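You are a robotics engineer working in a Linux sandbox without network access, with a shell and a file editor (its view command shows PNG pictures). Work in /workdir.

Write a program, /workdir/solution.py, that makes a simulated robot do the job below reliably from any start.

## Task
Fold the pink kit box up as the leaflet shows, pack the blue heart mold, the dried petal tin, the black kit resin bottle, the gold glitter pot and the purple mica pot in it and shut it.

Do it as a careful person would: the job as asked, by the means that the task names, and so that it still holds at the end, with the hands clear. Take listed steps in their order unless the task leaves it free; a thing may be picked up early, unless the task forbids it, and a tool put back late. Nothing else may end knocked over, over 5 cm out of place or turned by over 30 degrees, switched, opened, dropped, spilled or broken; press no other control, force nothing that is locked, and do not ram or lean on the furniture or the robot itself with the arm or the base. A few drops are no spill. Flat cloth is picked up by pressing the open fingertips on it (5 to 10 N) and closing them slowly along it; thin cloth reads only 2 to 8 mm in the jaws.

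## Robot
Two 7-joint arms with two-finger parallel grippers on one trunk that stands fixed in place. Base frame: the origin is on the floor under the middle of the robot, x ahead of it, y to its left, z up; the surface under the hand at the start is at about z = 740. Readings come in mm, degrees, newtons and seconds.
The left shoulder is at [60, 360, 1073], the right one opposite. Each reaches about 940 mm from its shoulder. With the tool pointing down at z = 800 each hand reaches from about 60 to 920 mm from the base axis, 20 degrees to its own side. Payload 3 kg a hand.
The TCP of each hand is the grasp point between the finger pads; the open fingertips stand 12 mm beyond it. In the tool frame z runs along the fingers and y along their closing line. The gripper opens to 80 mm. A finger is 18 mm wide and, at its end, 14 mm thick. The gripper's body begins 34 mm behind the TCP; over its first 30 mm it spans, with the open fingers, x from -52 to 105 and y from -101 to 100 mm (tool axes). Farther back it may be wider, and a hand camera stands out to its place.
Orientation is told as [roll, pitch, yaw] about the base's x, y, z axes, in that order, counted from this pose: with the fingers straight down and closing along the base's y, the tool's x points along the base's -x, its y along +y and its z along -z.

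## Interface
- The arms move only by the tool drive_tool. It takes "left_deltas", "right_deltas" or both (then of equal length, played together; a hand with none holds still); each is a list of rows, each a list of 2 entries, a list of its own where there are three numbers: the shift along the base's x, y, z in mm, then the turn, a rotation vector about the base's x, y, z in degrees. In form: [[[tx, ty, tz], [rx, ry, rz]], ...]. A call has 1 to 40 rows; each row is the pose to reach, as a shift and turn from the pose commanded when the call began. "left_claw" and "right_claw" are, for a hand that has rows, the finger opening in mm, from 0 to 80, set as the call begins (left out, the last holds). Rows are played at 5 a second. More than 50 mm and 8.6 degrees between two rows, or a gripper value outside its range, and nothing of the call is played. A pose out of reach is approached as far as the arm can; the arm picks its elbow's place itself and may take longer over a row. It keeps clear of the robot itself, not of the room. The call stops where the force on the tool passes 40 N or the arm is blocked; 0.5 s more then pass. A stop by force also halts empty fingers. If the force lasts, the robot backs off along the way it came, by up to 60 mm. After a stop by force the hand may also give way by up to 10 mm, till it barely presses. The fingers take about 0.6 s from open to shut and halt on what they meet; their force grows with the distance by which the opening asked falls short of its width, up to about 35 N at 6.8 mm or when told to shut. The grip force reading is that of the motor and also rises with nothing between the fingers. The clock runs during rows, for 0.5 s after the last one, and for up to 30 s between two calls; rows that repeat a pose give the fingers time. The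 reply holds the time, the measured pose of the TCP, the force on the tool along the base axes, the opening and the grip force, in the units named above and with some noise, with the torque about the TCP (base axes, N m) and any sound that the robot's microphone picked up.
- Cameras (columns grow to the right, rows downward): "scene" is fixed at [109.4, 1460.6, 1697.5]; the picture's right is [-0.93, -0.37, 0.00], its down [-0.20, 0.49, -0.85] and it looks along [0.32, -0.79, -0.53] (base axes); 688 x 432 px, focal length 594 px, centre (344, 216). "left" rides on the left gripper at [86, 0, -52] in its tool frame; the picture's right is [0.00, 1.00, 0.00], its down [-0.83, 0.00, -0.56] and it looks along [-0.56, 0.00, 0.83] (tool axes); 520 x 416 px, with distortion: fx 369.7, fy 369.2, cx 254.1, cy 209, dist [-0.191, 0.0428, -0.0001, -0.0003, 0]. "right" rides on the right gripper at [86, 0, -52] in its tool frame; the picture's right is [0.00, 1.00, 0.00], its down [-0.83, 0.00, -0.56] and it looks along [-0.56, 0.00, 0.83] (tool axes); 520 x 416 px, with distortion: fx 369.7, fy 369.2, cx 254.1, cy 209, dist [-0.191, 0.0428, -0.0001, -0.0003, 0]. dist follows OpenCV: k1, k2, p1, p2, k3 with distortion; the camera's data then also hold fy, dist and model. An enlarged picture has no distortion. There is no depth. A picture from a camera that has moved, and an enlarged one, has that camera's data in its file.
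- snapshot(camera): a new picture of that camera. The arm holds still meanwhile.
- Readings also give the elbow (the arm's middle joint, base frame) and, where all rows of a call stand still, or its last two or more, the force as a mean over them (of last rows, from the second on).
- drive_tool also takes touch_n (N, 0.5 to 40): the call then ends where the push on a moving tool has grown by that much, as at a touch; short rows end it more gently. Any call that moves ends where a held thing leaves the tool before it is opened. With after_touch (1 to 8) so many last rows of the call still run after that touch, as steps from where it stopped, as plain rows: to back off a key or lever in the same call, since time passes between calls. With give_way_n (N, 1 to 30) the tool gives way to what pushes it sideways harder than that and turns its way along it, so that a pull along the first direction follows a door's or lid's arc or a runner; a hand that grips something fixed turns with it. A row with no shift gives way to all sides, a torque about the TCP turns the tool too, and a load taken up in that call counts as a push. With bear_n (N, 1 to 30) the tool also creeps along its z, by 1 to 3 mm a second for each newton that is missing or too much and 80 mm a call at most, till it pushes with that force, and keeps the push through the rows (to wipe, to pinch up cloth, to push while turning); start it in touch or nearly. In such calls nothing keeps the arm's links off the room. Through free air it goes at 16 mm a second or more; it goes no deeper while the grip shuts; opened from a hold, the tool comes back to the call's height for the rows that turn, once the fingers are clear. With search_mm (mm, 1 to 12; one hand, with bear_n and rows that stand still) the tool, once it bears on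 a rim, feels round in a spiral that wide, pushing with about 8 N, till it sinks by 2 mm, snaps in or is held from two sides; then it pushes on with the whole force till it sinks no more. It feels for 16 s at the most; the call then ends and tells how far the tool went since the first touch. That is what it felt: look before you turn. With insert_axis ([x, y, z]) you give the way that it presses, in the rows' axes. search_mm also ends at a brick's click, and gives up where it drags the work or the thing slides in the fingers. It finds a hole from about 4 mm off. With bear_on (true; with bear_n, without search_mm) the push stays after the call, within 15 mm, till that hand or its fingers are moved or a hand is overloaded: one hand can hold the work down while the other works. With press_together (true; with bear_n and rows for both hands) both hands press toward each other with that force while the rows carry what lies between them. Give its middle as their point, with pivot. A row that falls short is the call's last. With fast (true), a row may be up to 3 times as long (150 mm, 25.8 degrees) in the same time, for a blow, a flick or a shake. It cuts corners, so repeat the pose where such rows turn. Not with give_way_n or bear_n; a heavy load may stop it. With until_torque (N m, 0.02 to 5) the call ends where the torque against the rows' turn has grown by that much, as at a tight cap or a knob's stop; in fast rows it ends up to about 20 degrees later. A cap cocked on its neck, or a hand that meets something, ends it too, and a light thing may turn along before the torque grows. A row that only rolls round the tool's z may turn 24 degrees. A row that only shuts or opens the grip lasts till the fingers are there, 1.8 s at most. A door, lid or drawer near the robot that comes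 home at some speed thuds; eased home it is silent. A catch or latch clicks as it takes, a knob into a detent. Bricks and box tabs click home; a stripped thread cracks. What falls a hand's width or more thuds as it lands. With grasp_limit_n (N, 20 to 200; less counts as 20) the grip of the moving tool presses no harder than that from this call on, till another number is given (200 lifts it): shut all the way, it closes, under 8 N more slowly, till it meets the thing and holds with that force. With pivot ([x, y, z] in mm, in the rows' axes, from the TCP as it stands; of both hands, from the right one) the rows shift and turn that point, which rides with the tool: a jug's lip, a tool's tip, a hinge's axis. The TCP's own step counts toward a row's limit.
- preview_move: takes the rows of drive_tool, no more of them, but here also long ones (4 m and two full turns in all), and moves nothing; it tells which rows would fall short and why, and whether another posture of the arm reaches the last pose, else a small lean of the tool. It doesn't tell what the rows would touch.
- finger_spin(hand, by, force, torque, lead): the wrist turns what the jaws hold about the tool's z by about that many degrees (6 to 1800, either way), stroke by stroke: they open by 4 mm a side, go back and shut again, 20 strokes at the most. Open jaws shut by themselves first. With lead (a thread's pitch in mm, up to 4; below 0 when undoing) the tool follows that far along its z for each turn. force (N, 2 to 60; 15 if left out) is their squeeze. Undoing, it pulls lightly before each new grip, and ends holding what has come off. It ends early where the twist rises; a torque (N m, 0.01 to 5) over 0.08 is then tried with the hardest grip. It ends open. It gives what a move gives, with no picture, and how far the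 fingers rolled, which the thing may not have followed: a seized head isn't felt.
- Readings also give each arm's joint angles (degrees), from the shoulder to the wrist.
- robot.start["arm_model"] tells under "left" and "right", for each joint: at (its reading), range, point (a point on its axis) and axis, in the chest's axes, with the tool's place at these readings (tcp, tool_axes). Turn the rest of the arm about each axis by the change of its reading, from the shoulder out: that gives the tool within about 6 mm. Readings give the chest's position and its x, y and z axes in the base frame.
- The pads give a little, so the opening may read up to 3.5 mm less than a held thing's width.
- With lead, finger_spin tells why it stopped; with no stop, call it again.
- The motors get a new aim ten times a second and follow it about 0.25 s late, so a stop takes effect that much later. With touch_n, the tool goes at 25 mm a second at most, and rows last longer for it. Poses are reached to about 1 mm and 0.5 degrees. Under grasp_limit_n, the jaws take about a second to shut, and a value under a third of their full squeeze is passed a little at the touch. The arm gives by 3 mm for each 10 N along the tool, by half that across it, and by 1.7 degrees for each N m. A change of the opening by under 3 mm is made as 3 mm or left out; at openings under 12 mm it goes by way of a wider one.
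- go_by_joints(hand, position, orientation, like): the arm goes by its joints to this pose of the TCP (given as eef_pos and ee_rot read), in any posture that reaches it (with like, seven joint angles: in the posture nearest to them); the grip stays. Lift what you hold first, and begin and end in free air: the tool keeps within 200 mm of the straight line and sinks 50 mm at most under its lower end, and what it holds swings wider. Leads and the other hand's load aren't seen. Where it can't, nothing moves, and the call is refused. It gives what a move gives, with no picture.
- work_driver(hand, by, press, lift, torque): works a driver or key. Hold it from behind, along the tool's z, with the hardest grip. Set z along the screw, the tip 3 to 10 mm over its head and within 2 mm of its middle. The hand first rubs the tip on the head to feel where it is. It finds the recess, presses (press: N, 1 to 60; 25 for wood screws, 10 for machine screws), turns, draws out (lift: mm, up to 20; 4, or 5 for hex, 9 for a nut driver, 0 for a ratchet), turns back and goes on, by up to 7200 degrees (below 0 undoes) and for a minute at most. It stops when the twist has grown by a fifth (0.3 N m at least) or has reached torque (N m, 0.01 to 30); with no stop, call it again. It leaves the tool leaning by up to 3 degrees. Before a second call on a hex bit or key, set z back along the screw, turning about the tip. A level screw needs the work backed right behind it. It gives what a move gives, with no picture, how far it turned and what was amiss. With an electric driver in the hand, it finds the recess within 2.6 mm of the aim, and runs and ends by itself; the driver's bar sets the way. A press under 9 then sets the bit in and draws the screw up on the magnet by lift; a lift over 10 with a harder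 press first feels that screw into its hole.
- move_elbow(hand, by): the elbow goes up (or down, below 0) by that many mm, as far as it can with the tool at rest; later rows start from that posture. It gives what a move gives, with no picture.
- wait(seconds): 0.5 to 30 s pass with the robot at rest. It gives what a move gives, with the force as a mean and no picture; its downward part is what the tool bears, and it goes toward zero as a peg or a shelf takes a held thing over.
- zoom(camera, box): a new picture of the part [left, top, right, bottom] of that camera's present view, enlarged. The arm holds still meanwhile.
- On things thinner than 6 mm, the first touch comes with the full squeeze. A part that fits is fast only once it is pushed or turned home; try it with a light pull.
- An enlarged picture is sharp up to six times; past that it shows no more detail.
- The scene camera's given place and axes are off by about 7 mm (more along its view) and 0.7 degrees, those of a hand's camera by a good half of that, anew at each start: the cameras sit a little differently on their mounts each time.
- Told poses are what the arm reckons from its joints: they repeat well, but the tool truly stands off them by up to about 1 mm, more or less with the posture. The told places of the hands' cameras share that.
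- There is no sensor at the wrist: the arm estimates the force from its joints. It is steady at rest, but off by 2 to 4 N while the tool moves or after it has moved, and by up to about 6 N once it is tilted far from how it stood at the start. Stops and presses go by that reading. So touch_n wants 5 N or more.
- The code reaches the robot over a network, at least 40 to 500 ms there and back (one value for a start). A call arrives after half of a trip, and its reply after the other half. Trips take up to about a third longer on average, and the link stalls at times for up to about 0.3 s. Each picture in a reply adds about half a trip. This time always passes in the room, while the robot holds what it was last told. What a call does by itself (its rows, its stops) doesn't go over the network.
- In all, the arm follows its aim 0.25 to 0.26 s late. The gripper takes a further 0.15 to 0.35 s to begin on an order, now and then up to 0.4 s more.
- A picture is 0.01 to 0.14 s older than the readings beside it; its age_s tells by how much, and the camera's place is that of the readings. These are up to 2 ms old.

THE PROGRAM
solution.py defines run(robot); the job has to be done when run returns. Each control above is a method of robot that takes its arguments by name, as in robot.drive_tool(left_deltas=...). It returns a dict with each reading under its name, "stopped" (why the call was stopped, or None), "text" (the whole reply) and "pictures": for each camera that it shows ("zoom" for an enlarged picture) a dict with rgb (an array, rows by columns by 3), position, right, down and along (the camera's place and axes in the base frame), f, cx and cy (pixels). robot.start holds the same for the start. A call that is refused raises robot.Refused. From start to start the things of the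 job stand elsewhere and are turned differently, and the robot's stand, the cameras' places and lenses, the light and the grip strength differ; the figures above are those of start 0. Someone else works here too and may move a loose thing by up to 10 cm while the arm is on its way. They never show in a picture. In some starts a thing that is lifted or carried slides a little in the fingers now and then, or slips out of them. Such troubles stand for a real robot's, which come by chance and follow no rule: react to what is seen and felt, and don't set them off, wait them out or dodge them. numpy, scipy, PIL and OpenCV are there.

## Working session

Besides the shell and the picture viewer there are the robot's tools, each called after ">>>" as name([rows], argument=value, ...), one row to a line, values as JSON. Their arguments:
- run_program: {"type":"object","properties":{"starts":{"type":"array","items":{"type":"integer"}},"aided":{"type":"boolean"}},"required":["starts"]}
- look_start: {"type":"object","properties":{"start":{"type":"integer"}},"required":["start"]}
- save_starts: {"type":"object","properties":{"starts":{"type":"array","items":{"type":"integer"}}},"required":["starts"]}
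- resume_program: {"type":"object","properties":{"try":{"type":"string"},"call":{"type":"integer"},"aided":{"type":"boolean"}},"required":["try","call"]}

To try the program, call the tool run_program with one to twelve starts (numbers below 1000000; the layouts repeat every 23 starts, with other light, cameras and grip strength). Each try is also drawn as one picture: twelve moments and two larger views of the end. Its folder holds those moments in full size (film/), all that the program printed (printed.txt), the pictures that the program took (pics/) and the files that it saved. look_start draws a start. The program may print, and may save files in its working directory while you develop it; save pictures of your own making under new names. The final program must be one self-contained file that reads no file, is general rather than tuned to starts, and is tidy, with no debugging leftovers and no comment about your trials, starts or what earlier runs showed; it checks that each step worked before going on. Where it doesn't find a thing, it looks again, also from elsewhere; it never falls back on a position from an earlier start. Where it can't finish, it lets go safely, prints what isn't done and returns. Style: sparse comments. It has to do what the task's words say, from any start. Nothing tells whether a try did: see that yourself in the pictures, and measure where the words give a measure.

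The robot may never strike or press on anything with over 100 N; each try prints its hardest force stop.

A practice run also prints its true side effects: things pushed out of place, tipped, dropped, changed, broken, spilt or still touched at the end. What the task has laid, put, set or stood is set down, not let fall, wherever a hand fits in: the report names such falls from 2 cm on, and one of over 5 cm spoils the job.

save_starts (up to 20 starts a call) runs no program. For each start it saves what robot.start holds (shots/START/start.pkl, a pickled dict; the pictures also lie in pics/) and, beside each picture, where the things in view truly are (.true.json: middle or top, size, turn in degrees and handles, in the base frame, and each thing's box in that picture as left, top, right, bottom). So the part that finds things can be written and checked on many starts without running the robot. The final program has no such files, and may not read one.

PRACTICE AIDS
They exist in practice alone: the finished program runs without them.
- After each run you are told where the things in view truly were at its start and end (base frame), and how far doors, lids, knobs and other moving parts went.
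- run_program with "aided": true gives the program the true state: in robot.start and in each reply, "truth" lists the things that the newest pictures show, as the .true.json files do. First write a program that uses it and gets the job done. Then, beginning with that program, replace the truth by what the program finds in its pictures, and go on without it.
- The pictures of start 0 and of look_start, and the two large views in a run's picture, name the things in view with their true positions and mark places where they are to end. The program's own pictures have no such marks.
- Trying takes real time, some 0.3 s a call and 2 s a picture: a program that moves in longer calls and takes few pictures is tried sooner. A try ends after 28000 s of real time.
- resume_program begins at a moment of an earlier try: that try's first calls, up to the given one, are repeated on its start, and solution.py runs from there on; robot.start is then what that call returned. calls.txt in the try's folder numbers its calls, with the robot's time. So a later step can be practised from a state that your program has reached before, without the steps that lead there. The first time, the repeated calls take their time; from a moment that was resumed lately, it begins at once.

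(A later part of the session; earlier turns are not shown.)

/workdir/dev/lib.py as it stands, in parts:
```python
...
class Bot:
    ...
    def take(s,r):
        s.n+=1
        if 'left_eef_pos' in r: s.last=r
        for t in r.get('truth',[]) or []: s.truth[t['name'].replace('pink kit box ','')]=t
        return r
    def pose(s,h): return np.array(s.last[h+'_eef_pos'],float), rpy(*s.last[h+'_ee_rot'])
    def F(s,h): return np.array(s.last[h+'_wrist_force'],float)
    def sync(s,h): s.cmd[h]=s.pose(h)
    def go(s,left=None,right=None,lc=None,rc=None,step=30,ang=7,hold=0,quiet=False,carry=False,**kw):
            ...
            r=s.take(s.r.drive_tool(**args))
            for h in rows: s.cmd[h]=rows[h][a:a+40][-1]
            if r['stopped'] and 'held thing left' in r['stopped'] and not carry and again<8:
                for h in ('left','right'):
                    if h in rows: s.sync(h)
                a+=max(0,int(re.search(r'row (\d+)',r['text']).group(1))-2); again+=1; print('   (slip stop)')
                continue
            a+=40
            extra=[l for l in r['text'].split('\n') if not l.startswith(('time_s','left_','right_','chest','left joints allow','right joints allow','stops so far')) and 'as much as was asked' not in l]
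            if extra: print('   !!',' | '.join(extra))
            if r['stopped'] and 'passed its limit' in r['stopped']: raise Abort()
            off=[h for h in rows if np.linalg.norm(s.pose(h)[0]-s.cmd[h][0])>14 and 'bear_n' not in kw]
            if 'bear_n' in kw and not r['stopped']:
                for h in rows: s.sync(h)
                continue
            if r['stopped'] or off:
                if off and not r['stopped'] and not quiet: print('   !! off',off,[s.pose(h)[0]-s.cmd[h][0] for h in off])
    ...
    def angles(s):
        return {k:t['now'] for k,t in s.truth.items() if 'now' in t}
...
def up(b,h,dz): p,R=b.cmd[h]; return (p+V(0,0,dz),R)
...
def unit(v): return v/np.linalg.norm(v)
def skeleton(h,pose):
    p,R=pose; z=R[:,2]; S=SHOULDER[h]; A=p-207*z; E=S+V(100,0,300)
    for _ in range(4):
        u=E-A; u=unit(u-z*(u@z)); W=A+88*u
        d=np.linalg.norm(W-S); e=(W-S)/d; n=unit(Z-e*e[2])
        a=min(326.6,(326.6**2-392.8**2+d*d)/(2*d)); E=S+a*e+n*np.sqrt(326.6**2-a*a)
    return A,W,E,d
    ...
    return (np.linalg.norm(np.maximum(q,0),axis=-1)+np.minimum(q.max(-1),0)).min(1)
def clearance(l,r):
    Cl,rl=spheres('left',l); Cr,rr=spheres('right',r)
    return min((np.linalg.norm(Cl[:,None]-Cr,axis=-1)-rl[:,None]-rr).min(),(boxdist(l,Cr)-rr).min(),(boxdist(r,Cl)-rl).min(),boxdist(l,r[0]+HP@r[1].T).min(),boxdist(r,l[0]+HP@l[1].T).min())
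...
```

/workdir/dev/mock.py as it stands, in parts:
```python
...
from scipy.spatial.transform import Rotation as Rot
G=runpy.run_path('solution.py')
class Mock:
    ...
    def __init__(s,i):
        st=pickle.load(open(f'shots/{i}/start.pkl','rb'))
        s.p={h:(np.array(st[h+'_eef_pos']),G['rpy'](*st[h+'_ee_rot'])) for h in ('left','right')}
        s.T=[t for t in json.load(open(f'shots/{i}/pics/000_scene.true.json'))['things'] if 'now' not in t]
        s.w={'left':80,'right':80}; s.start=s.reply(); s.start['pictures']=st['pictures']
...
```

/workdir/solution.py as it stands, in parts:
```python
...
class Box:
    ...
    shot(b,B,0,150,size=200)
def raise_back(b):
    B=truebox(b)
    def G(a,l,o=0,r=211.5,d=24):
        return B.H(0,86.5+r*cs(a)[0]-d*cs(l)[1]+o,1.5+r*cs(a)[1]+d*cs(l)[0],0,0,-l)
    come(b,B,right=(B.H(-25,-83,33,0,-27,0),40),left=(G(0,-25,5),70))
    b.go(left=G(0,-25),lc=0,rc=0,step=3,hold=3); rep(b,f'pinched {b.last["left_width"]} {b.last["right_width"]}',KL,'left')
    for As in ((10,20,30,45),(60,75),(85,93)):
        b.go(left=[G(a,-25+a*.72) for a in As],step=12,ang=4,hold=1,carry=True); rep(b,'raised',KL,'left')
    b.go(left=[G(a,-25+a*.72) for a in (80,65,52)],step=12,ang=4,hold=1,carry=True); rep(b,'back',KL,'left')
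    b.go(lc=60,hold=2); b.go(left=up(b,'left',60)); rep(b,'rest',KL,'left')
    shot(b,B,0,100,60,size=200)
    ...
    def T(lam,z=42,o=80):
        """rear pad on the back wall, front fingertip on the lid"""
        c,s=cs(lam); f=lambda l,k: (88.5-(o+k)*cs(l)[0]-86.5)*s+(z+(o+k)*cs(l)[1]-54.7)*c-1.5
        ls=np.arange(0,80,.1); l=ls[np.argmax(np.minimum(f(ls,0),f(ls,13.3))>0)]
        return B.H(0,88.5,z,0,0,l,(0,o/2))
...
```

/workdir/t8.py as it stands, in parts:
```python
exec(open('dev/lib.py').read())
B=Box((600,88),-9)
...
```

```bash
mkdir -p /workdir/src; cd /workdir; cat > src/a_arms.py <<'E'
"""Folds the pink kit box, packs the five kit goods in it and shuts it.

Lengths are in mm and angles in degrees. The box frame has its origin under the middle of the
box's floor, y toward the lid and z up.
"""
import re

import cv2
import numpy as np
from scipy.spatial.transform import Rotation

HANDS = ('left', 'right')
OTHER = {'left': 'right', 'right': 'left'}
SIGN = {'left': 1, 'right': -1}
X, Y, Z = np.eye(3)
TOOL_DOWN = np.diag([-1.0, 1.0, -1.0])
TABLE = 740.0
TIP = 12.0  # from the TCP to the fingertips
FINGER = 13.3  # thickness of a fingertip


class Jam(Exception):
    """A move ended at the force limit, was blocked or was refused."""


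class GiveUp(Exception):
    """A step failed in all its attempts."""


def vec(*values):
    return np.array(values, float)


def unit(v):
    return v / np.linalg.norm(v, axis=-1, keepdims=True)


def cos(angle):
    return np.cos(np.radians(angle))


def sin(angle):
    return np.sin(np.radians(angle))


def wrap(angle, period=360):
    return (angle + period / 2) % period - period / 2


def turn(axis, angle):
    x, y, z = axis
    k = np.array([[0, -z, y], [z, 0, -x], [-y, x, 0]], float)
    return np.eye(3) + sin(angle) * k + (1 - cos(angle)) * k @ k


def to_rotvec(matrix):
    return Rotation.from_matrix(matrix).as_rotvec(degrees=True)


def from_rotvec(rotvec):
    return Rotation.from_rotvec(rotvec, degrees=True).as_matrix()


def moved(pose, shift):
    return pose[0] + shift, pose[1]


def at_least(pose, height):
    return moved(pose, Z * max(0, height - pose[0][2]))


class Frame:
    """A level frame: that of the box, or of a thing to be grasped."""

    def __init__(self, origin, yaw):
        self.origin, self.yaw, self.axes = np.array(origin, float), yaw, turn(Z, yaw)

    def point(self, x, y, z=0):
        return self.origin + self.axes @ vec(x, y, z)

    def local(self, point):
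        return (point - self.origin) @ self.axes

    def pose(self, x, y, z, yaw=0, lean_x=0, lean_y=0, aside=0):
        """Tool pose that puts the fingertips' middle, or the point `aside` of it along the closing
        line, at x, y, z. The hand leans toward +x and +y by the given angles."""
        axes = self.axes @ turn(Y, lean_x) @ turn(X, -lean_y) @ turn(Z, yaw) @ TOOL_DOWN
        return self.point(x, y, z) - TIP * axes[:, 2] - aside * axes[:, 1], axes


class Arms:
    """Moves the hands through absolute poses (position, axes)."""

    def __init__(self, robot):
        self.robot, self.last, self.clicks, self.aim = robot, robot.start, 0, {}
        self.sync(*HANDS)

    def pose(self, hand):
        tilt = Rotation.from_euler('xyz', self.last[hand + '_ee_rot'], degrees=True).as_matrix()
        return vec(*self.last[hand + '_eef_pos']), tilt @ TOOL_DOWN

    def force(self, hand):
        return vec(*self.last[hand + '_wrist_force'])

    def width(self, hand):
        return self.last[hand + '_width']

    def sync(self, *hands):
        for hand in hands:
            self.aim[hand] = self.pose(hand)

    def rows(self, paths, step, swing):
        """Cuts the paths into rows; the hands pass their n-th poses together."""
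        length = max(map(len, paths.values()))
        paths = {h: [self.aim[h], *p] + p[-1:] * (length - len(p)) for h, p in paths.items()}
        rows = {h: [] for h in paths}
        for i in range(length):
            legs = {h: (p[i + 1][0] - p[i][0], to_rotvec(p[i + 1][1] @ p[i][1].T)) for h, p in paths.items()}
            size = max(max(np.linalg.norm(s) / step, np.linalg.norm(r) / swing) for s, r in legs.values())
            count = max(1, int(np.ceil(size - 1e-6)))
            for hand, (shift, rotvec) in legs.items():
                position, axes = paths[hand][i]
                rows[hand] += [(position + shift * f, from_rotvec(rotvec * f) @ axes)
                               for f in np.arange(1, count + 1) / count]
        return rows

    def drive(self, rows, claws, options):
        request = dict(options, **{hand + '_claw': float(width) for hand, width in claws.items()})
        for hand, poses in rows.items():
            position, axes = self.aim[hand]
            request[hand + '_deltas'] = [[(p - position).tolist(), to_rotvec(a @ axes.T).tolist()] for p, a in poses]
        try:
            self.last = self.robot.drive_tool(**request)
        except self.robot.Refused as refusal:
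            raise Jam(str(refusal))
        self.clicks += sum(line.count('click') for line in self.last['text'].splitlines() if 'heard' in line)
        self.aim.update({hand: poses[-1] for hand, poses in rows.items()})
        return self.last['stopped']

    def go(self, paths=None, claws=None, step=30, swing=7, hold=1, carrying=False, **options):
        """Plays a pose or a list of poses for each hand. Returns why it stopped early, or None."""
        claws = claws or {}
        paths = {h: p if isinstance(p, list) else [p] for h, p in (paths or {}).items()}
        paths.update({h: [self.aim[h]] for h in claws if h not in paths})
        rows = {h: r + r[-1:] * hold for h, r in self.rows(paths, step, swing).items()}
        done, resumed = 0, 0
        while done < len(next(iter(rows.values()))):
            stop = self.drive({h: r[done:done + 40] for h, r in rows.items()}, claws, options)
            short = any(np.linalg.norm(self.pose(h)[0] - self.aim[h][0]) > 14 for h in rows)
            if stop or short or 'bear_n' in options:
                self.sync(*rows)
            if not stop:
                done += 40
            elif 'held thing left' in stop:
                # Card that passes between open fingers also counts as leaving them.
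                resumed += 1
                if carrying or resumed > 8:
                    return stop
                row = re.search(r'row (\d+)', self.last['text'])
                done += max(0, int(row.group(1)) - 2) if row else 0
            elif 'as much as was asked' in stop:
                return stop
            else:
                self.sync(*HANDS)
                raise Jam(stop)
        return None

    def grip(self, hand, width, **options):
        self.go(claws={hand: width}, hold=3, **options)
        return self.width(hand)

    def reach(self, targets, claws=None, height=TABLE + 125):
        """Brings the hands over their targets and down on them, each from its own side."""
        paths = {}
        for hand, target in targets.items():
            wide = moved(target, Y * 25 * SIGN[hand])
            paths[hand] = [at_least(self.aim[hand], height), at_least(wide, height), moved(target, Z * 25), target]
        self.go(paths, claws, step=45, swing=8, hold=2)
        self.sync(*targets)

    def lift(self, *hands, height=TABLE + 125):
        """Draws the hands straight up."""
        self.go({hand: at_least(self.aim[hand], height) for hand in hands}, hold=0)
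        self.sync(*hands)

    def land(self, hand, pose):
        """Feels for the table at a pose that should just touch it; returns how much higher it is."""
        self.go({hand: moved(pose, Z * 4)}, step=4)
        try:
            self.go({hand: moved(pose, Z * -5)}, step=1, hold=0, touch_n=5)
        except Jam:
            pass
        return self.pose(hand)[0][2] - pose[0][2] + 0.2

    def bear(self, hand, force, **options):
        self.go({hand: self.aim[hand]}, hold=5, bear_n=force, insert_axis=[0, 0, -1], **options)

    def pin(self, hand):
        """Sets the fingertips down on the card and leaves them pressing on it."""
        self.go({hand: moved(self.aim[hand], Z * -20)}, step=3, hold=0, touch_n=6)
        self.bear(hand, 24, bear_on=True)
E
cat > src/d_job.py <<'E'


FOLDING_PLACE = Frame((595, 215, TABLE), -8)
PACKING_PLACE = Frame((598, 82, TABLE), -9)


class Job:
    def __init__(self, robot):
        self.arms = Arms(robot)
        self.eyes = Eyes(robot, self.arms)

    @property
    def box(self):
        return self.eyes.box

    @property
    def angle(self):
        return self.eyes.angle

    def look(self, y=0):
        """Withdraws both hands and measures the box anew, around the line y of its frame."""
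        self.arms.lift(*HANDS)
        centre = self.box.point(0, y)
        views = {h: view(centre + Y * 95 * SIGN[h], -30 * SIGN[h], 320) for h in HANDS}
        self.arms.go({h: [at_least(moved(self.arms.aim[h], Y * 25 * SIGN[h]), TABLE + 170), v]
                      for h, v in views.items()}, dict.fromkeys(HANDS, 80), step=45, swing=8, hold=2)
        self.arms.sync(*HANDS)
        self.eyes.track()

    def crease(self, hand, edge, length, start, top):
        """Lifts a panel by its cut edge and folds it over to `top`, while the other hand pins the card.
        edge(r, z) is the pose with the fingers' leading lower edge r outside the hinge, z above the table."""
        arms = self.arms
        floor = 3
        if start < 35:
            floor += arms.land(hand, edge(length + 7, 3))
        arms.pin(OTHER[hand])

        def follow(points, **options):
            arms.go({hand: [edge(r, z + floor) for r, z in points]}, **options)

        def arc(radius, angles):
            return [(radius * cos(a), radius * sin(a)) for a in angles]

        def behind(angles):
            return [((length - 6) * cos(a) + 1.5 * sin(a) - 3, 1.5 + (length - 6) * sin(a) - 1.5 * cos(a))
                    for a in angles]

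        # The edge creeps off the fingertips as it rises, so a second pass takes it from below.
        path = []
        if start < 10:
            follow(arc(length - 7, (0, 0, 0, 0, 3, 10, 20, 30, 40)), step=4, hold=0)
            path = [(length + 8, 22), (length + 8, 6)]
        if start < 35:
            path += [(length + 4, 2), (length - 9, 2)] + arc(length - 9, (3, 8, 18, 33))
        path += arc(length - 13, (55,)) + arc(length - 11, (78,))
        follow(path + behind(a for a in (90, 105, 120, 135, 145, 155, 165, 175) if a <= top), step=4)
        if top > 160:
            arms.bear(hand, 14)
        follow(behind(a for a in (160, 140, 120, 100) if a < top) + [(10, length + 15)], step=12, hold=0)

    def raise_side(self, side, hand):
        box, k = self.box, SIGN[hand]
        start = self.angle['side', side]

        def edge(r, z):
            return box.pose(side * (91.5 + FINGER + r), 58 * k, z, -90 * k, 0, 15 * k)

        self.arms.reach({hand: edge(60, 14 if start < 35 else 40),
                         OTHER[hand]: box.pose(-12 * side, -60 * k, 12, 0, 0, -15 * k)}, dict.fromkeys(HANDS, 0))
        self.crease(hand, edge, 52, start, 175)
        self.look()

    def slide_by_side(self, hand, goal):
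        arms, box, k = self.arms, self.box, SIGN[hand]

        def wall(frame, x):
            return frame.pose(x, 58 * k, 30, -90 * k, 0, 15 * k)

        middle = -91.5 - 40 * cos(self.angle['side', -1])
        arms.go({OTHER[hand]: moved(arms.aim[OTHER[hand]], Y * -90 * k)}, hold=0)
        arms.reach({hand: wall(box, middle)}, {hand: 50})
        arms.go({hand: wall(box, -91.5)}, {hand: 0}, step=2, hold=3)
        arms.go({hand: wall(goal, -91.5)}, step=8, swing=2)
        arms.grip(hand, 40)
        self.eyes.box = goal
        self.look()

    def fold_ear(self, side, hand):
        arms, box, k, gap = self.arms, self.box, SIGN[hand], 42

        def pad(x, y, z=22):
            return box.pose(side * (x + gap / 2), k * y, z, -90 * k, 0, 15 * k)

        arms.reach({hand: pad(155, 108), OTHER[hand]: box.pose(0, -102 * k, 12, 0, 0, -15 * k)},
                   {hand: gap, OTHER[hand]: 0})
        arms.pin(OTHER[hand])
        sweep = (130, 114), (100, 122), (75, 116), (58, 102), (53, 88), (53, 70), (53, 56)
        arms.go({hand: [pad(x, y) for x, y in sweep]}, step=8)
        # The outer finger backs the side wall while the inner one presses the ear against it.
        arms.go({hand: pad(84 - gap / 2, 56)}, {hand: 19}, step=6, hold=3)
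        arms.go({hand: [pad(53, 56), pad(53, 80), pad(53, 90, 40), pad(53, 95, 70)]}, {hand: gap}, step=12, hold=0)
        self.look()

    def reach_front(self, pose, width):
        self.arms.reach({'left': self.box.pose(-21, 55, 14, -31, 3, 14), 'right': pose}, {'left': 0, 'right': width})

    def crease_inner_wall(self):
        arms, box = self.arms, self.box

        def edge(r, z, lean=0):
            return box.pose(20, -139.5 - r, z, 0, 0, -lean, FINGER)

        def behind(a, lean, r=46):
            return edge(r * cos(a) + 1.5 * sin(a) - 3, 1.5 + r * sin(a) - 1.5 * cos(a), lean)

        self.reach_front(edge(66.5, 13), 0)
        floor = arms.land('right', edge(64.5, 0))
        arms.pin('left')
        rise = [(50.5, 0)] * 4 + [(50.5, 2), (50, 10), (48.5, 20), (44.5, 30), (37.5, 38), (25.5, 42), (10.5, 45)]
        arms.go({'right': [edge(r, z + floor) for r, z in rise]}, step=3, hold=0)
        arms.go({'right': [behind(90, 5), behind(110, 10), behind(130, 14), behind(145, 15)]}, step=4, hold=2)
        arms.go({'right': [behind(120, 12, 50), behind(100, 10, 55), edge(10.5, 70, 10)]}, step=12, hold=0)
        self.look(-30)

    def roll_front(self):
        arms, box = self.arms, self.box

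        def pinch(a):
            lean = 10 - a / 5
            return box.pose(20, -86.5 - 53 * cos(a) - 33 * sin(lean), 1.5 + 53 * sin(a) + 33 * cos(lean), 0, 0, -lean)

        def pad(out, z, lean, width):
            return box.pose(20, -86.5 - out, z, 0, 0, -lean, -width / 2)

        def push(a):
            return pad(44 * cos(a), 1.5 + 44 * sin(a), 38, 80)

        self.reach_front(pinch(0), 60)
        arms.pin('left')
        arms.grip('right', 0)
        arms.go({'right': [pinch(a) for a in (15, 30, 40, 50)]}, step=5)
        arms.go({'right': [pad(80, 60, 10, 80), pad(75, 25, 38, 80), pad(62, 13, 38, 80)]}, {'right': 80}, step=12)
        # The outer finger raises the front wall, no further than upright, where it would lever the ears;
        # the inner one rolls the inner wall down.
        arms.go({'right': [pad(44, 13, 38, 80)] + [push(a) for a in (25, 40, 55, 70, 80, 85)]},
                step=4, swing=3, hold=2)
        for out, z, lean, width in (3.5, 45, 38, 42), (3.5, 33, 35, 42), (3, 26, 28, 36), (2.5, 22, 20, 30), (2, 20, 15, 24):
            arms.go({'right': pad(out, z, lean, width)}, {'right': width}, step=8, swing=3, hold=2)
        arms.lift('left')
        arms.go({'left': moved(arms.aim['left'], vec(0, 90, 20))}, hold=0)
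        arms.go({'right': pad(2, 15, 0, 24)}, step=3, swing=3)
        arms.clicks = 0
        arms.go({'right': box.pose(20, -82, 15)}, {'right': 0}, step=3, hold=4)
        squeezed = arms.width('right')
        arms.grip('right', 26)
        print('   latch', squeezed, arms.clicks)
        arms.grip('right', 40)
        self.look()

    def slide_by_front(self, goal):
        arms = self.arms
        arms.reach({'right': self.box.pose(20, -83, 20)}, {'right': 40})
        arms.grip('right', 0)
        arms.go({'right': goal.pose(20, -83, 20)}, step=10, swing=2)
        arms.grip('right', 40)
        self.eyes.box = goal
        self.look(130)

    def crease_on_lid(self, edge, length, start, top):
        self.arms.reach({'left': edge(length + 8, 14 if start < 35 else 36),
                         'right': self.box.pose(0, 178, 14, 90, 0, -20)}, dict.fromkeys(HANDS, 0))
        self.crease('left', edge, length, start, top)
        self.look(130)

    def crease_wing(self, side):
        box = self.box
        self.crease_on_lid(lambda r, z: box.pose(side * (86.5 + FINGER + r), 264, z, -90, 0, 15),
                           44, self.angle['wing', side], 175)

    def crease_flap(self):
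        """The flap keeps much of its spring: that is what holds the lid shut."""
        box = self.box
        self.crease_on_lid(lambda r, z: box.pose(0, 309 + r, z, -90), 44.5, self.angle['flap'], 105)

    def raise_back(self):
        arms, box = self.arms, self.box

        def flap(a, out=0):
            lean = 25 - 0.72 * a
            return box.pose(0, 86.5 + 211.5 * cos(a) + 24 * sin(lean) + out, 1.5 + 211.5 * sin(a) + 24 * cos(lean),
                            0, 0, lean)

        arms.reach({'left': flap(0, 5), 'right': box.pose(-25, -83, 33, 0, -27)}, {'left': 70, 'right': 40})
        arms.go({'left': flap(0)}, dict.fromkeys(HANDS, 0), step=3, hold=3)
        arms.go({'left': [flap(a) for a in (10, 20, 30, 45, 60, 75, 85, 93, 93, 80, 65, 52)]}, step=12, swing=4)
        arms.go(claws={'left': 60, 'right': 40}, hold=3)
        arms.go({h: moved(arms.aim[h], Z * 60) for h in HANDS}, hold=0)
        self.look()

    def pack(self, name):
        arms, box = self.arms, self.box
        width, (x, y), heading = GOODS[name]
        thing = self.eyes.find(name)
        arms.go({'right': [at_least(arms.aim['right'], TABLE + 125), thing.pose(0, 0, 110)]}, {'right': width + 24},
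                step=45, swing=8)
        thing = self.eyes.find(name, True)
        arms.go({'right': [thing.pose(0, 0, 40), thing.pose(0, 0, 8)]})
        held = arms.grip('right', 0, grasp_limit_n=25)
        stop = arms.go({'right': [thing.pose(0, 0, 70), box.pose(x, y, 78, heading), box.pose(x, y, 40, heading),
                           box.pose(x, y, 22, heading)]}, carrying=True)
        arms.go({'right': box.pose(x, y, 9.5, heading)}, step=3, hold=0, touch_n=7, carrying=True)
        print('  ', name, held, stop, arms.width('right'), arms.pose('right')[0][2] - 752)
        arms.grip('right', held + 8)
        arms.lift('right')

    def shut(self):
        arms, box = self.arms, self.box

        def on_lid(back, lid, along, lean):
            total = back + lid
            y = 86.5 + 53.2 * cos(back) + along * cos(total) + 1.5 * sin(total)
            z = 1.5 + 53.2 * sin(back) + along * sin(total) - 1.5 * cos(total)
            return box.pose(0, y, z, 0, 0, lean, -40 - FINGER * np.clip((190 - total - lean) / 20, 0, 1))

        def astride(opening):
            """The rear finger on the back wall, the front one on the lid."""
            leans = np.arange(0, 80, 0.1)
            clear = np.minimum(*[(2 - span * cos(leans)) * sin(opening) + (span * sin(leans) - 12.7) * cos(opening)
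                                 for span in (80, 80 + FINGER)])
            return box.pose(0, 88.5, 42, 0, 0, leans[np.argmax(clear > 1.5)], 40)

        def before(y, z, lean=40):
            return box.pose(0, y, z, 90, 0, -lean)

        back, lid = self.angle['back'], self.angle['lid']
        under = moved(on_lid(back, lid, 140, 50), box.axes @ vec(0, 60, 0))
        arms.go({'left': at_least(moved(under, Y * 20), TABLE + 230)}, step=45, swing=8, hold=0, grasp_limit_n=200)
        arms.reach({'left': under, 'right': before(-99, 35, 30)}, {'left': 80, 'right': 0})
        # Drawing the lid outward while pushing it makes the back wall rise first.
        arms.go({'left': [on_lid(back, lid, 140, 50), on_lid(45, 20, 140, 50), on_lid(60, 22, 141, 50),
                          on_lid(75, 24, 142, 50), on_lid(88, 27, 143, 50), on_lid(86, 32, 110, 50),
                          on_lid(84, 36, 80, 52)]}, step=10, swing=4)
        arms.go({'left': [astride(a) for a in (52, 45, 37)]}, step=6, swing=3)
        arms.go({'right': [before(-130, 60), before(-135, 105)]})
        arms.go({'left': [astride(28), astride(19)]}, step=6, swing=3)
        arms.go({'right': [before(-105, 98), before(-95, 87), before(-85, 78), before(-76, 72)]}, step=5, hold=2)
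        arms.go({'left': astride(11)}, step=4, swing=2)
        arms.go({'right': [before(-100, 80), before(-150, 130)]}, step=15)
        arms.go({'left': [astride(5), astride(-1)]}, step=3, swing=2, hold=2)
        arms.go({'left': moved(astride(10), box.axes @ vec(0, 10, 10))}, step=20, hold=0)
        self.look()

    def until(self, what, done, step, *args, attempts=3):
        for _ in range(attempts):
            if done():
                return
            try:
                step(*args)
            except Jam as jam:
                print(f'{what}: {jam}')
                self.look()
        if not done():
            raise GiveUp(what)

    def placed_at(self, goal):
        return np.linalg.norm(self.box.origin - goal.origin) < 20 and abs(self.box.yaw - goal.yaw) < 5

    def work(self):
        self.eyes.begin()
        self.look()
        hand = 'left' if self.box.yaw < 5 else 'right'
        self.until('raising the near side', lambda: self.angle['side', -1] > 76, self.raise_side, -1, hand)
        self.until('moving the blank', lambda: self.placed_at(FOLDING_PLACE), self.slide_by_side, hand, FOLDING_PLACE)
        self.until('raising the far side', lambda: self.angle['side', 1] > 76, self.raise_side, 1, 'left')
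        for hand in HANDS:
            for side in 1, -1:
                self.until('folding an ear', lambda: self.angle['ear', side, SIGN[hand]] > 72, self.fold_ear, side, hand)
        self.until('creasing the inner wall', lambda: self.angle['top'] + self.angle['inner'] > 55, self.crease_inner_wall)
        self.until('rolling the front wall', lambda: self.angle['front'] > 85, self.roll_front, attempts=1)
        self.until('moving the tray', lambda: self.placed_at(PACKING_PLACE), self.slide_by_front, PACKING_PLACE)
        for side in 1, -1:
            self.until('folding a wing', lambda: self.angle['wing', side] > 88, self.crease_wing, side)
        self.until('folding the flap', lambda: self.angle['flap'] > 40, self.crease_flap)
        self.until('raising the back wall', lambda: self.angle['back'] + self.angle['lid'] > 20, self.raise_back)
        self.arms.go({'left': self.box.pose(-60, 330, 230, 0, 0, 10)}, step=45, swing=8)
        for name in GOODS:
            self.pack(name)
        self.look()
        self.until('shutting the lid', lambda: self.angle['back'] + self.angle['lid'] > 172, self.shut, attempts=1)


def run(robot):
    job = Job(robot)
    try:
        job.work()
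    except (GiveUp, Jam) as failure:
        print('Not done:', failure)
E
cat > src/c_truth.py <<'E'


GOODS={'blue heart mold':(48,(-29,-37),90),'dried petal tin':(40,(37,-32),90),'black kit resin bottle':(30,(-43,30),90),'gold glitter pot':(40,(38,25),90),'purple mica pot':(40,(-2,47),0)}
CAM=vec(86,0,-52); ALONG=unit(vec(-0.56,0,0.83))
def view(target,yaw,distance,pitch=0):
    axes=turn(Z,yaw)@turn(Y,pitch)@TOOL_DOWN
    return target-axes@(ALONG*distance+CAM),axes
class Eyes:
    def __init__(s,robot,arms): s.robot,s.arms=robot,arms; s.angle={k:0 for k in KEYS.values()}; s.box=None
    def snap(s,*hands):
        for h in hands: SNAP(s,h)
    def track(s):
        s.snap(*HANDS); s.box=TRUEBOX(); s.angle.update(TRUEANGLES()); REPORT()
    def begin(s):
        c=vec(650,185,TABLE)
        s.arms.go({h:view(c+Y*110*SIGN[h],-25*SIGN[h],480) for h in HANDS},dict.fromkeys(HANDS,80),step=45,swing=8,hold=2); s.track()
        for yaw,dist,pitch in (75,300,0),(-10,240,10),(10,330,-15):
            s.arms.go({h:view(s.box.point(0,50+160*SIGN[h]),-yaw*SIGN[h],dist,pitch) for h in HANDS},step=45,swing=8,hold=2); s.track()
    def find(s,name,close=False):
        if not close: s.arms.go({'right':[at_least(s.arms.aim['right'],TABLE+150),view(vec(680,-150,TABLE),0,360)]},{'right':80},step=45,swing=8,hold=2)
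        s.snap('right'); t=TRUTH[name]
        return Frame((*t['centre'][:2],t['foot_top_z'][0]),t['yaw']+90+wrap(0,180)+ (0) if 'pot' not in name else 0) if 'pot' in name else Frame((*t['centre'][:2],t['foot_top_z'][0]),wrap(t['yaw']+90,90 if 'mold' in name else 180))
E
cat > src/x_dev.py <<'E'


# ---- dev only
import sys,pickle,time
np.set_printoptions(suppress=True,linewidth=200,precision=1)
KEYS={'left side':('side',-1),'right side':('side',1),'left front ear':('ear',-1,-1),'right front ear':('ear',1,-1),'left back ear':('ear',-1,1),'right back ear':('ear',1,1),'front wall':'front','wall top':'top','inner wall':'inner','back wall':'back','lid':'lid','left lid wing':('wing',-1),'right lid wing':('wing',1),'lid flap':'flap'}
ABBR=dict(zip(KEYS.values(),'LS RS LF RF LB RB FW WT IW BW LID LW RW FL'.split()))
TRUTH={}; LOG=[]; CALLS=[0]; FRESH={}; SHOWN={}
class Spy:
    def __init__(s,r): s.r=r; s.start=r.start; s.Refused=r.Refused; s.take(r.start); CALLS[0]=0
    def take(s,o):
        CALLS[0]+=1
        for t in o.get('truth') or []: n=t['name'].replace('pink kit box ',''); TRUTH[n]=t; FRESH[n]=CALLS[0]
        return o
    def __getattr__(s,n):
        def f(**k):
            o=s.take(getattr(s.r,n)(**k))
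            if n=='drive_tool':
                ex=[l for l in o['text'].split('\n') if not l.startswith(('time_s','left_','right_','chest','left joints allow','right joints allow','stops so far')) and 'as much as was asked' not in l and 'held thing left' not in l]
                if ex: print(f'   #{CALLS[0]} !!',WHERE(),' | '.join(ex)[:170])
            return o
        return f
def WHERE():
    f=sys._getframe(1); w=[]
    while f:
        if f.f_code.co_name not in ('f','drive','go','run','until','work','follow','WHERE','SNAP','snap','track','REPORT','<module>','rows2') and f.f_code.co_filename==WHERE.__code__.co_filename: w.append(f'{f.f_code.co_name}:{f.f_lineno}')
        f=f.f_back
    return '<'.join(w[:2])
PIV={'back wall':(0,86.6),'right side':(91.5,0),'left side':(-91.5,0),'front wall':(0,-86.6)}
def TRUEBOX():
    t=TRUTH['pink kit box']; A=[(0,0)];B=[t['centre'][:2]]
    for k,v in PIV.items():
        if k in TRUTH and FRESH[k]>=CALLS[0]-1: A.append(v);B.append(TRUTH[k]['pivot'][:2])
    A=np.array(A,float);B=np.array(B,float); yaw=t['yaw']
    if len(A)>=4:
        a=A-A.mean(0);c=B-B.mean(0); yaw=(yaw+2*np.degrees(np.arctan2((a[:,0]*c[:,1]-a[:,1]*c[:,0]).sum(),(a*c).sum())))/3
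    return Frame((*(B-A@turn(Z,yaw)[:2,:2].T).mean(0),TABLE),yaw)
def TRUEANGLES(): return {v:TRUTH[k]['now'] for k,v in KEYS.items() if k in TRUTH}
def REPORT():
    B=TRUEBOX(); A=TRUEANGLES(); w=WHERE()
    ch=' '.join(f'{ABBR[k]}={a:.0f}' for k,a in A.items() if abs(a-SHOWN.get(k,0))>2); SHOWN.update({k:a for k,a in A.items() if abs(a-SHOWN.get(k,0))>2})
    if 'begin' not in w: print(f'#{CALLS[0]}',w.split('<')[-1].split(':')[0],ch,f'box {B.origin[0]:.0f},{B.origin[1]:.0f},{B.yaw:.1f}')
def SNAP(s,h):
    o=s.robot.snapshot(camera=h)
    if h not in o['pictures']: return
    p=dict(o['pictures'][h]); p['rgb']=cv2.imencode('.png',p['rgb'])[1]
    LOG.append(dict(hand=h,pic=p,where=WHERE(),call=CALLS[0],reply={k:v for k,v in o.items() if k not in('pictures','truth')},last={k:v for k,v in s.arms.last.items() if k not in('pictures','truth')},truth=dict(TRUTH),fresh=dict(FRESH)))
_run=run
def run(robot):
    try: _run(Spy(robot))
    finally:
        if LOG: pickle.dump(LOG,open('log.pkl','wb'))
E
cat > mk.sh <<'E'
#!/bin/bash
cd /workdir; (cd src; cat "$@") > solution.py; python3 -m py_compile solution.py
E
cat > dev/mock2.py <<'E'
import sys,pickle,json,numpy as np,runpy,io,contextlib
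from scipy.spatial.transform import Rotation as Rot
L=runpy.run_path('dev/lib.py')
def load():
    G={'__name__':'m'}; exec(compile(open('solution.py').read(),'solution.py','exec'),G); return G
class Mock:
    class Refused(Exception): pass
    def __init__(s,i,G):
        st=pickle.load(open(f'shots/{i}/start.pkl','rb')); s.G=G
        s.p={h:(np.array(st[h+'_eef_pos']),L['rpy'](*st[h+'_ee_rot'])) for h in ('left','right')}
        s.T={t['name']:t for j in (0,i) for t in json.load(open(f'shots/{j}/pics/000_scene.true.json'))['things'] if 'now' not in t}
        s.w={'left':80,'right':80}; s.start=s.reply(); s.out={}
    def reply(s):
        r=dict(stopped=None,text='time_s',truth=list(s.T.values()),pictures={})
        for h,(p,R) in s.p.items():
            r[h+'_eef_pos']=list(p); r[h+'_ee_rot']=list(Rot.from_matrix(R@L['R0']).as_euler('xyz',degrees=True)); r[h+'_wrist_force']=[0,0,0]; r[h+'_width']=s.w[h]
        return r
    def drive_tool(s,**k):
        stop=None; rows={h:[(s.p[h][0]+d[0],Rot.from_rotvec(d[1],degrees=True).as_matrix()@s.p[h][1]) for d in k[h+'_deltas']] for h in s.p if h+'_deltas' in k}
        N=len(next(iter(rows.values()))); s.n=getattr(s,'n',0)+N
        c=[];pl=[];d=[]
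        for i in sorted(set(list(range(0,N,2))+[N-1])):
            P=[rows[h][i] if h in rows else s.p[h] for h in ('left','right')]
            c.append((L['clearance'](*P),i)); pl.append(L['planner'](*P)); d+=[L['skeleton'](h,rows[h][i])[3] for h in rows]
        if min(c)[0]<8 or min(pl)<12 or max(d)>712: s.out.setdefault(s.G['WHERE'](),[]).append(f'c{min(c)[0]:.0f}@{min(c)[1]}/{N} p{min(pl):.0f} r{max(d):.0f}')
        for h in rows:
            p,R=rows[h][-1]
            if 'touch_n' in k and p[2]<755: p[2]=755; stop='as much as was asked'
            s.p[h]=(p,R); s.w[h]=k.get(h+'_claw',s.w[h])
        r=s.reply(); r['stopped']=stop; return r
    def snapshot(s,**k): return s.reply()
    wait=zoom=snapshot
for i in map(int,sys.argv[1:]):
    G=load(); m=Mock(i,G); J=G['Job']
    def until(self,what,done,step,*a,**k):
        if 'slide' in step.__name__: m.T['pink kit box'].update(centre=list(a[-1].origin),yaw=a[-1].yaw)
        step(*a)
        if step.__name__=='raise_back': self.angle.update(back=19,lid=16)
        if step.__name__=='raise_side': self.angle['side',a[0]]=88
    J.until=until
    with contextlib.redirect_stdout(io.StringIO()): G['run'](m)
    print(i,'rows',m.n)
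    for k,v in m.out.items(): print('  ',k,v)
E
bash mk.sh a_arms.py c_truth.py d_job.py x_dev.py; python3 dev/mock2.py 5 8 19
```

```text
5 rows 1949
8 rows 1967
19 rows 1972
```

```bash
cd /workdir; python3 dev/mock2.py 0 1 2 3 9 13 14 15
```

```text
0 rows 1948
1 rows 1965
2 rows 1970
3 rows 1954
9 rows 1970
   begin:219 ['c129@10/13 p149 r733']
13 rows 1950
14 rows 1973
15 rows 1966
```

>>> run_program(starts=[0,8], aided=true)

```text
start 0: the program ran to its end; ended at 540 s after 257 calls; force stops 0; side effects: none; picture: runs/042_start0/film.png
truly, at the start (base frame, mm): pink kit box middle [615.0, 173.0, 741.0], turned 0.0 degrees; blue heart mold middle [748.0, -193.0, 757.0], turned -93.0 degrees; pink kit box inside top [614.0, 175.0, 743.0], turned 0.0 degrees; dried petal tin middle [618.0, -197.0, 757.0], turned -85.0 degrees; black kit resin bottle middle [740.0, -108.0, 758.0], turned -84.0 degrees; gold glitter pot middle [650.0, -111.0, 759.0], turned -78.0 degrees; purple mica pot middle [566.0, -120.0, 759.0], turned -96.0 degrees; kit goods board middle [657.0, -153.0, 744.0], turned -88.0 degrees; pink kit box back wall middle [614.0, 286.0, 741.0], turned to -0.0 degrees (shut 90.0, open 0.0); pink kit box right back ear middle [732.0, 286.0, 741.0], turned to 0.0 degrees (shut 90.0, open 0.0); pink kit box right side middle [733.0, 173.0, 741.0], turned to 0.0 degrees (shut 90.0, open 0.0); pink kit box lid middle [614.0, 394.0, 741.0], turned to 0.0 degrees (shut 90.0, open 0.0); pink kit box left back ear middle [496.0, 285.0, 741.0], turned to 0.0 degrees (shut 90.0, open 0.0); pink kit box left side middle [496.0, 173.0, 741.0], turned to -0.0 degrees (shut 90.0, open 0.0); pink kit box right lid wing middle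 [721.0, 398.0, 741.0], turned to 0.0 degrees (shut 90.0, open 0.0); pink kit box inner wall middle [615.0, 0.0, 741.0], turned to -0.0 degrees (shut 90.0, open 0.0)
truly, at the end (base frame, mm): pink kit box middle [602.0, 80.0, 741.0], turned -9.0 degrees; pink kit box wall top middle [589.0, -2.0, 795.0], turned to 83.1 degrees (shut 90.0, open 0.0); pink kit box left back ear middle [554.0, 173.0, 768.0], turned to 89.5 degrees (shut 90.0, open 0.0); pink kit box front wall middle [589.0, -5.0, 768.0], turned to 89.5 degrees (shut 90.0, open 0.0); pink kit box lid flap middle [591.0, 6.0, 772.0], turned to 87.2 degrees (shut 90.0, open 0.0); pink kit box inner wall middle [590.0, 2.0, 769.0], turned to 96.0 degrees (shut 90.0, open 0.0); pink kit box back wall middle [616.0, 167.0, 768.0], turned to 87.7 degrees (shut 90.0, open 0.0); pink kit box left lid wing middle [518.0, 97.0, 774.0], turned to 93.5 degrees (shut 90.0, open 0.0); pink kit box lid middle [604.0, 87.0, 794.0], turned to 92.5 degrees (shut 90.0, open 0.0); pink kit box left side middle [512.0, 95.0, 768.0], turned to 89.7 degrees (shut 90.0, open 0.0); kit goods board middle [657.0, -153.0, 744.0], turned -88.0 degrees; pink kit box right side middle [693.0, 66.0, 768.0], turned to 89.3 degrees (shut 90.0, open 0.0)
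truly, parts that move: pink kit box back wall turns from 90 (shut) to 0 (open) degrees: -0 at the start, -0.6 to 90.5 on the way, 87.7 at the end; pink kit box right back ear turns from 90 (shut) to 0 (open) degrees: 0 at the start, -72.3 to 158.3 on the way, 89.7 at the end; pink kit box right side turns from 90 (shut) to 0 (open) degrees: 0 at the start, 0 to 159.2 on the way, 89.3 at the end; pink kit box lid turns from 90 (shut) to 0 (open) degrees: 0 at the start, 0 to 92.5 on the way, 92.5 at the end; pink kit box left back ear turns from 90 (shut) to 0 (open) degrees: 0 at the start, -76.1 to 164.8 on the way, 89.5 at the end; pink kit box left side turns from 90 (shut) to 0 (open) degrees: -0 at the start, -0 to 160.6 on the way, 89.7 at the end; pink kit box right lid wing turns from 90 (shut) to 0 (open) degrees: 0 at the start, 0 to 172 on the way, 94.8 at the end; pink kit box inner wall turns from 90 (shut) to 0 (open) degrees: -0 at the start, -3.3 to 109.4 on the way, 96 at the end
#16 look  box 615,173,0.2
#30 raise_side LS=88 LF=-39 LB=-39 box 620,173,-2.7
#39 slide_by_side  box 595,215,-8.1
#53 raise_side RS=87 RF=-36 RB=-36 box 592,217,-5.9
#63 fold_ear RB=83 box 591,218,-5.0
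#73 fold_ear LS=81 LB=87 box 598,216,-7.2
#83 fold_ear RF=81 box 597,216,-7.7
#93 fold_ear LS=85 LF=83 box 601,216,-7.0
#105 crease_inner_wall WT=69 box 602,217,-6.8
   latch 19.8 0
#128 roll_front LS=90 RS=90 LF=90 RF=90 FW=90 IW=105 box 606,216,-7.0
   #132 !! grip:169<slide_by_front:389 heard: click, click
#136 slide_by_front WT=82 IW=98 box 597,83,-8.9
#150 crease_on_lid RW=95 box 602,85,-7.0
#164 crease_on_lid LW=94 box 600,85,-10.0
#176 crease_on_lid FL=56 box 603,85,-9.0
#186 raise_back BW=23 LID=6 FL=49 box 602,82,-9.0
   blue heart mold 47.2 None 47.2 10.799999999999955
   dried petal tin 39.3 None 39.3 10.399999999999977
   black kit resin bottle 29.4 None 29.4 10.700000000000045
   gold glitter pot 38.6 None 38.6 12.0
   purple mica pot 38.6 None 38.6 11.299999999999955
#241 look  box 602,82,-9.0
#257 shut LB=90 RB=90 BW=88 LID=92 FL=87 box 602,80,-9.0

start 8: the program ran to its end; ended at 292 s after 141 calls; force stops 1, the hardest at 40 N; side effects: none; picture: runs/042_start8/film.png
truly, at the start (base frame, mm): pink kit box middle [652.0, 160.0, 741.0], turned -31.0 degrees; blue heart mold middle [786.0, -189.0, 757.0], turned -89.0 degrees; pink kit box inside top [653.0, 162.0, 743.0], turned -31.0 degrees; dried petal tin middle [657.0, -202.0, 757.0], turned -81.0 degrees; black kit resin bottle middle [772.0, -105.0, 758.0], turned -80.0 degrees; gold glitter pot middle [682.0, -114.0, 759.0], turned -74.0 degrees; purple mica pot middle [599.0, -129.0, 759.0], turned -92.0 degrees; pink kit box left side middle [551.0, 222.0, 741.0], turned to 0.0 degrees (shut 90.0, open 0.0); kit goods board middle [692.0, -156.0, 744.0], turned -84.0 degrees; pink kit box left front ear middle [493.0, 126.0, 741.0], turned to -0.0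 degrees (shut 90.0, open 0.0); pink kit box left back ear middle [610.0, 318.0, 741.0], turned to 0.0 degrees (shut 90.0, open 0.0); pink kit box front wall middle [593.0, 64.0, 741.0], turned to -0.0 degrees (shut 90.0, open 0.0); pink kit box inner wall middle [562.0, 13.0, 741.0], turned to -0.0 degrees (shut 90.0, open 0.0); pink kit box wall top middle [578.0, 38.0, 741.0], turned to -0.0 degrees (shut 90.0, open 0.0); pink kit box back wall middle [711.0, 257.0, 741.0], turned to -0.0 degrees (shut 90.0, open 0.0); pink kit box right front ear middle [694.0, 3.0, 741.0], turned to -0.0 degrees (shut 90.0, open 0.0)
truly, at the end (base frame, mm): pink kit box middle [591.0, 217.0, 741.0], turned -5.0 degrees; blue heart mold middle [786.0, -189.0, 757.0], turned -89.0 degrees; pink kit box inside top [591.0, 218.0, 743.0], turned -5.0 degrees; dried petal tin middle [657.0, -202.0, 757.0], turned -81.0 degrees; black kit resin bottle middle [772.0, -105.0, 758.0], turned -80.0 degrees; gold glitter pot middle [682.0, -114.0, 759.0], turned -74.0 degrees; purple mica pot middle [599.0, -129.0, 759.0], turned -92.0 degrees; pink kit box inner wall middle [584.0, 124.0, 797.0], turned to 40.5 degrees (shut 90.0, open 0.0); pink kit box wall top middle [581.0, 98.0, 785.0], turned to 70.1 degrees (shut 90.0, open 0.0); pink kit box left back ear middle [535.0, 306.0, 769.0], turned to 87.7 degrees (shut 90.0, open 0.0); pink kit box left front ear middle [521.0, 137.0, 769.0], turned to 86.0 degrees (shut 90.0, open 0.0); pink kit box front wall middle [583.0, 113.0, 762.0], turned to 50.0 degrees (shut 90.0, open 0.0); pink kit box left side middle [499.0, 224.0, 768.0], turned to 88.5 degrees (shut 90.0, open 0.0); pink kit box back wall middle [600.0, 330.0, 742.0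], turned to 0.0 degrees (shut 90.0, open 0.0); pink kit box left lid wing middle [502.0, 449.0, 742.0], turned to 0.2 degrees (shut 90.0, open 0.0); pink kit box right front ear middle [647.0, 126.0, 769.0], turned to 85.5 degrees (shut 90.0, open 0.0)
truly, parts that move: pink kit box left side turns from 90 (shut) to 0 (open) degrees: 0 at the start, 0 to 160.1 on the way, 88.5 at the end; pink kit box left front ear turns from 90 (shut) to 0 (open) degrees: -0 at the start, -75.7 to 157.8 on the way, 86 at the end; pink kit box left back ear turns from 90 (shut) to 0 (open) degrees: 0 at the start, -75.7 to 168.2 on the way, 87.7 at the end; pink kit box front wall turns from 90 (shut) to 0 (open) degrees: -0 at the start, -0.1 to 88.9 on the way, 50 at the end; pink kit box inner wall turns from 90 (shut) to 0 (open) degrees: -0 at the start, -0.7 to 73 on the way, 40.5 at the end; pink kit box wall top turns from 90 (shut) to 0 (open) degrees: -0 at the start, -0 to 135.1 on the way, 70.1 at the end; pink kit box back wall turns from 90 (shut) to 0 (open) degrees: -0 at the start, -0.7 to 0.9 on the way, 0 at the end; pink kit box right front ear turns from 90 (shut) to 0 (open) degrees: -0 at the start, -73.1 to 156 on the way, 85.5 at the end
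#16 look  box 652,160,-31.3
#30 raise_side LS=88 LF=-38 LB=-38 box 656,159,-33.2
#39 slide_by_side  box 595,216,-7.7
#53 raise_side RS=87 RF=-37 RB=-37 box 591,218,-5.4
   #57 !! fold_ear:322 stopped in row 16 (right hand): the force on the tool passed its limit at 40 N (the readings are from after the stop); the commanded pose is now the measured one
folding an ear: stopped in row 16 (right hand): the force on the tool passed its limit at 40 N (the readings are from after the stop); the commanded pose is now the measured one
#61 look RB=40 box 581,209,-2.8
#71 fold_ear RB=82 box 579,210,-2.0
#81 fold_ear LS=76 LB=88 box 588,207,-5.0
#91 fold_ear RF=82 box 587,207,-5.4
#101 fold_ear LS=83 LF=83 box 589,208,-5.2
#113 crease_inner_wall WT=69 IW=4 box 590,209,-4.9
   latch 21.9 0
#141 roll_front LS=88 LF=86 RF=86 FW=50 IW=40 box 591,217,-4.7
Not done: rolling the front wall
```

```bash
cd /workdir; for d in runs/042_start0 runs/042_start8; do ls -l --time-style=full-iso $d | awk '{print $5,$7,$9}'; ls -l --time-style=full-iso $d/pics/*.png | awk '{print substr($7,1,8),$9}' | sed 's/runs.*pics.//' | awk 'NR%6==1' | tr '\n' ' '; echo; done; sed -n '112,142p' runs/042_start8/calls.txt | tr '\n' ';'
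```

```text
  
5641 00:00:00.000000000 calls.txt
4096 15:13:05.748657720 film
1945963 00:00:00.000000000 film.png
16187948 15:12:27.540656109 log.pkl
4096 15:12:27.507930971 pics
1078 15:12:27.520656108 printed.txt
26465 14:55:18.161625126 solution.py
00:00:00 000_left.png 00:00:00 006_right.png 00:00:00 018_right.png 00:00:00 067_right.png 00:00:00 105_right.png 00:00:00 157_right.png 00:00:00 198_right.png 00:00:00 228_right.png 00:00:00 261_right.png 00:00:00 299_right.png 
  
3019 00:00:00.000000000 calls.txt
4096 15:05:13.564637804 film
1847084 00:00:00.000000000 film.png
8456694 15:04:55.696637051 log.pkl
4096 15:04:55.669514691 pics
884 15:04:55.684637050 printed.txt
26465 14:55:17.952612682 solution.py
00:00:00 000_left.png 00:00:00 006_right.png 00:00:00 018_right.png 00:00:00 070_right.png 00:00:00 105_right.png 00:00:00 142_right.png 
112 241.0 s snapshot;113 241.2 s snapshot;114 244.7 s drive_tool;115 246.4 s drive_tool;116 248.2 s drive_tool;117 250.3 s drive_tool;118 253.7 s drive_tool;119 256.1 s drive_tool;120 261.1 s drive_tool;121 262.6 s drive_tool;122 264.0 s drive_tool;123 265.6 s drive_tool;124 267.5 s drive_tool;125 269.1 s drive_tool;126 270.5 s drive_tool;127 271.9 s drive_tool;128 273.3 s drive_tool;129 274.8 s drive_tool;130 275.8 s drive_tool;131 277.2 s drive_tool;132 278.7 s drive_tool;133 280.1 s drive_tool;134 281.8 s drive_tool;135 283.6 s drive_tool;136 286.2 s drive_tool;137 288.1 s drive_tool;138 289.6 s drive_tool;139 292.0 s drive_tool;140 292.1 s snapshot;141 292.2 s snapshot;
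```

```bash
cd /workdir
python3 - <<'E'
s=open('src/x_dev.py').read()
s=s.replace("                if ex: print(","                if VERBOSE: print(f' #{CALLS[0]}',WHERE().split('<')[-1],' '.join(f'{ABBR[v]}={TRUTH[k][\"now\"]:.0f}' for k,v in KEYS.items() if ABBR[v] in VERBOSE and FRESH.get(k)==CALLS[0]),*[f\"{h[0]}F{np.round(o[h+'_wrist_force']).astype(int).tolist()} w{o[h+'_width']}\" for h in HANDS if h in VERBOSE],TRUTH['pink kit box']['centre'][:2],TRUTH['pink kit box']['yaw'],TRUTH['pink kit box']['tilt'] or '')\n                if ex: print(")
s=s.replace("TRUTH={};","VERBOSE=[]; TRUTH={};")
open('src/x_dev.py','w').write(s)
E
cat > src/y_exp.py <<'E'
def work(s):
    s.eyes.box=TRUEBOX(); s.angle.update(TRUEANGLES()); VERBOSE.extend('FW WT IW LF RF right'.split())
    s.roll_front()
Job.work=work
E
bash mk.sh a_arms.py c_truth.py d_job.py x_dev.py y_exp.py
```

```text
(no output)
```

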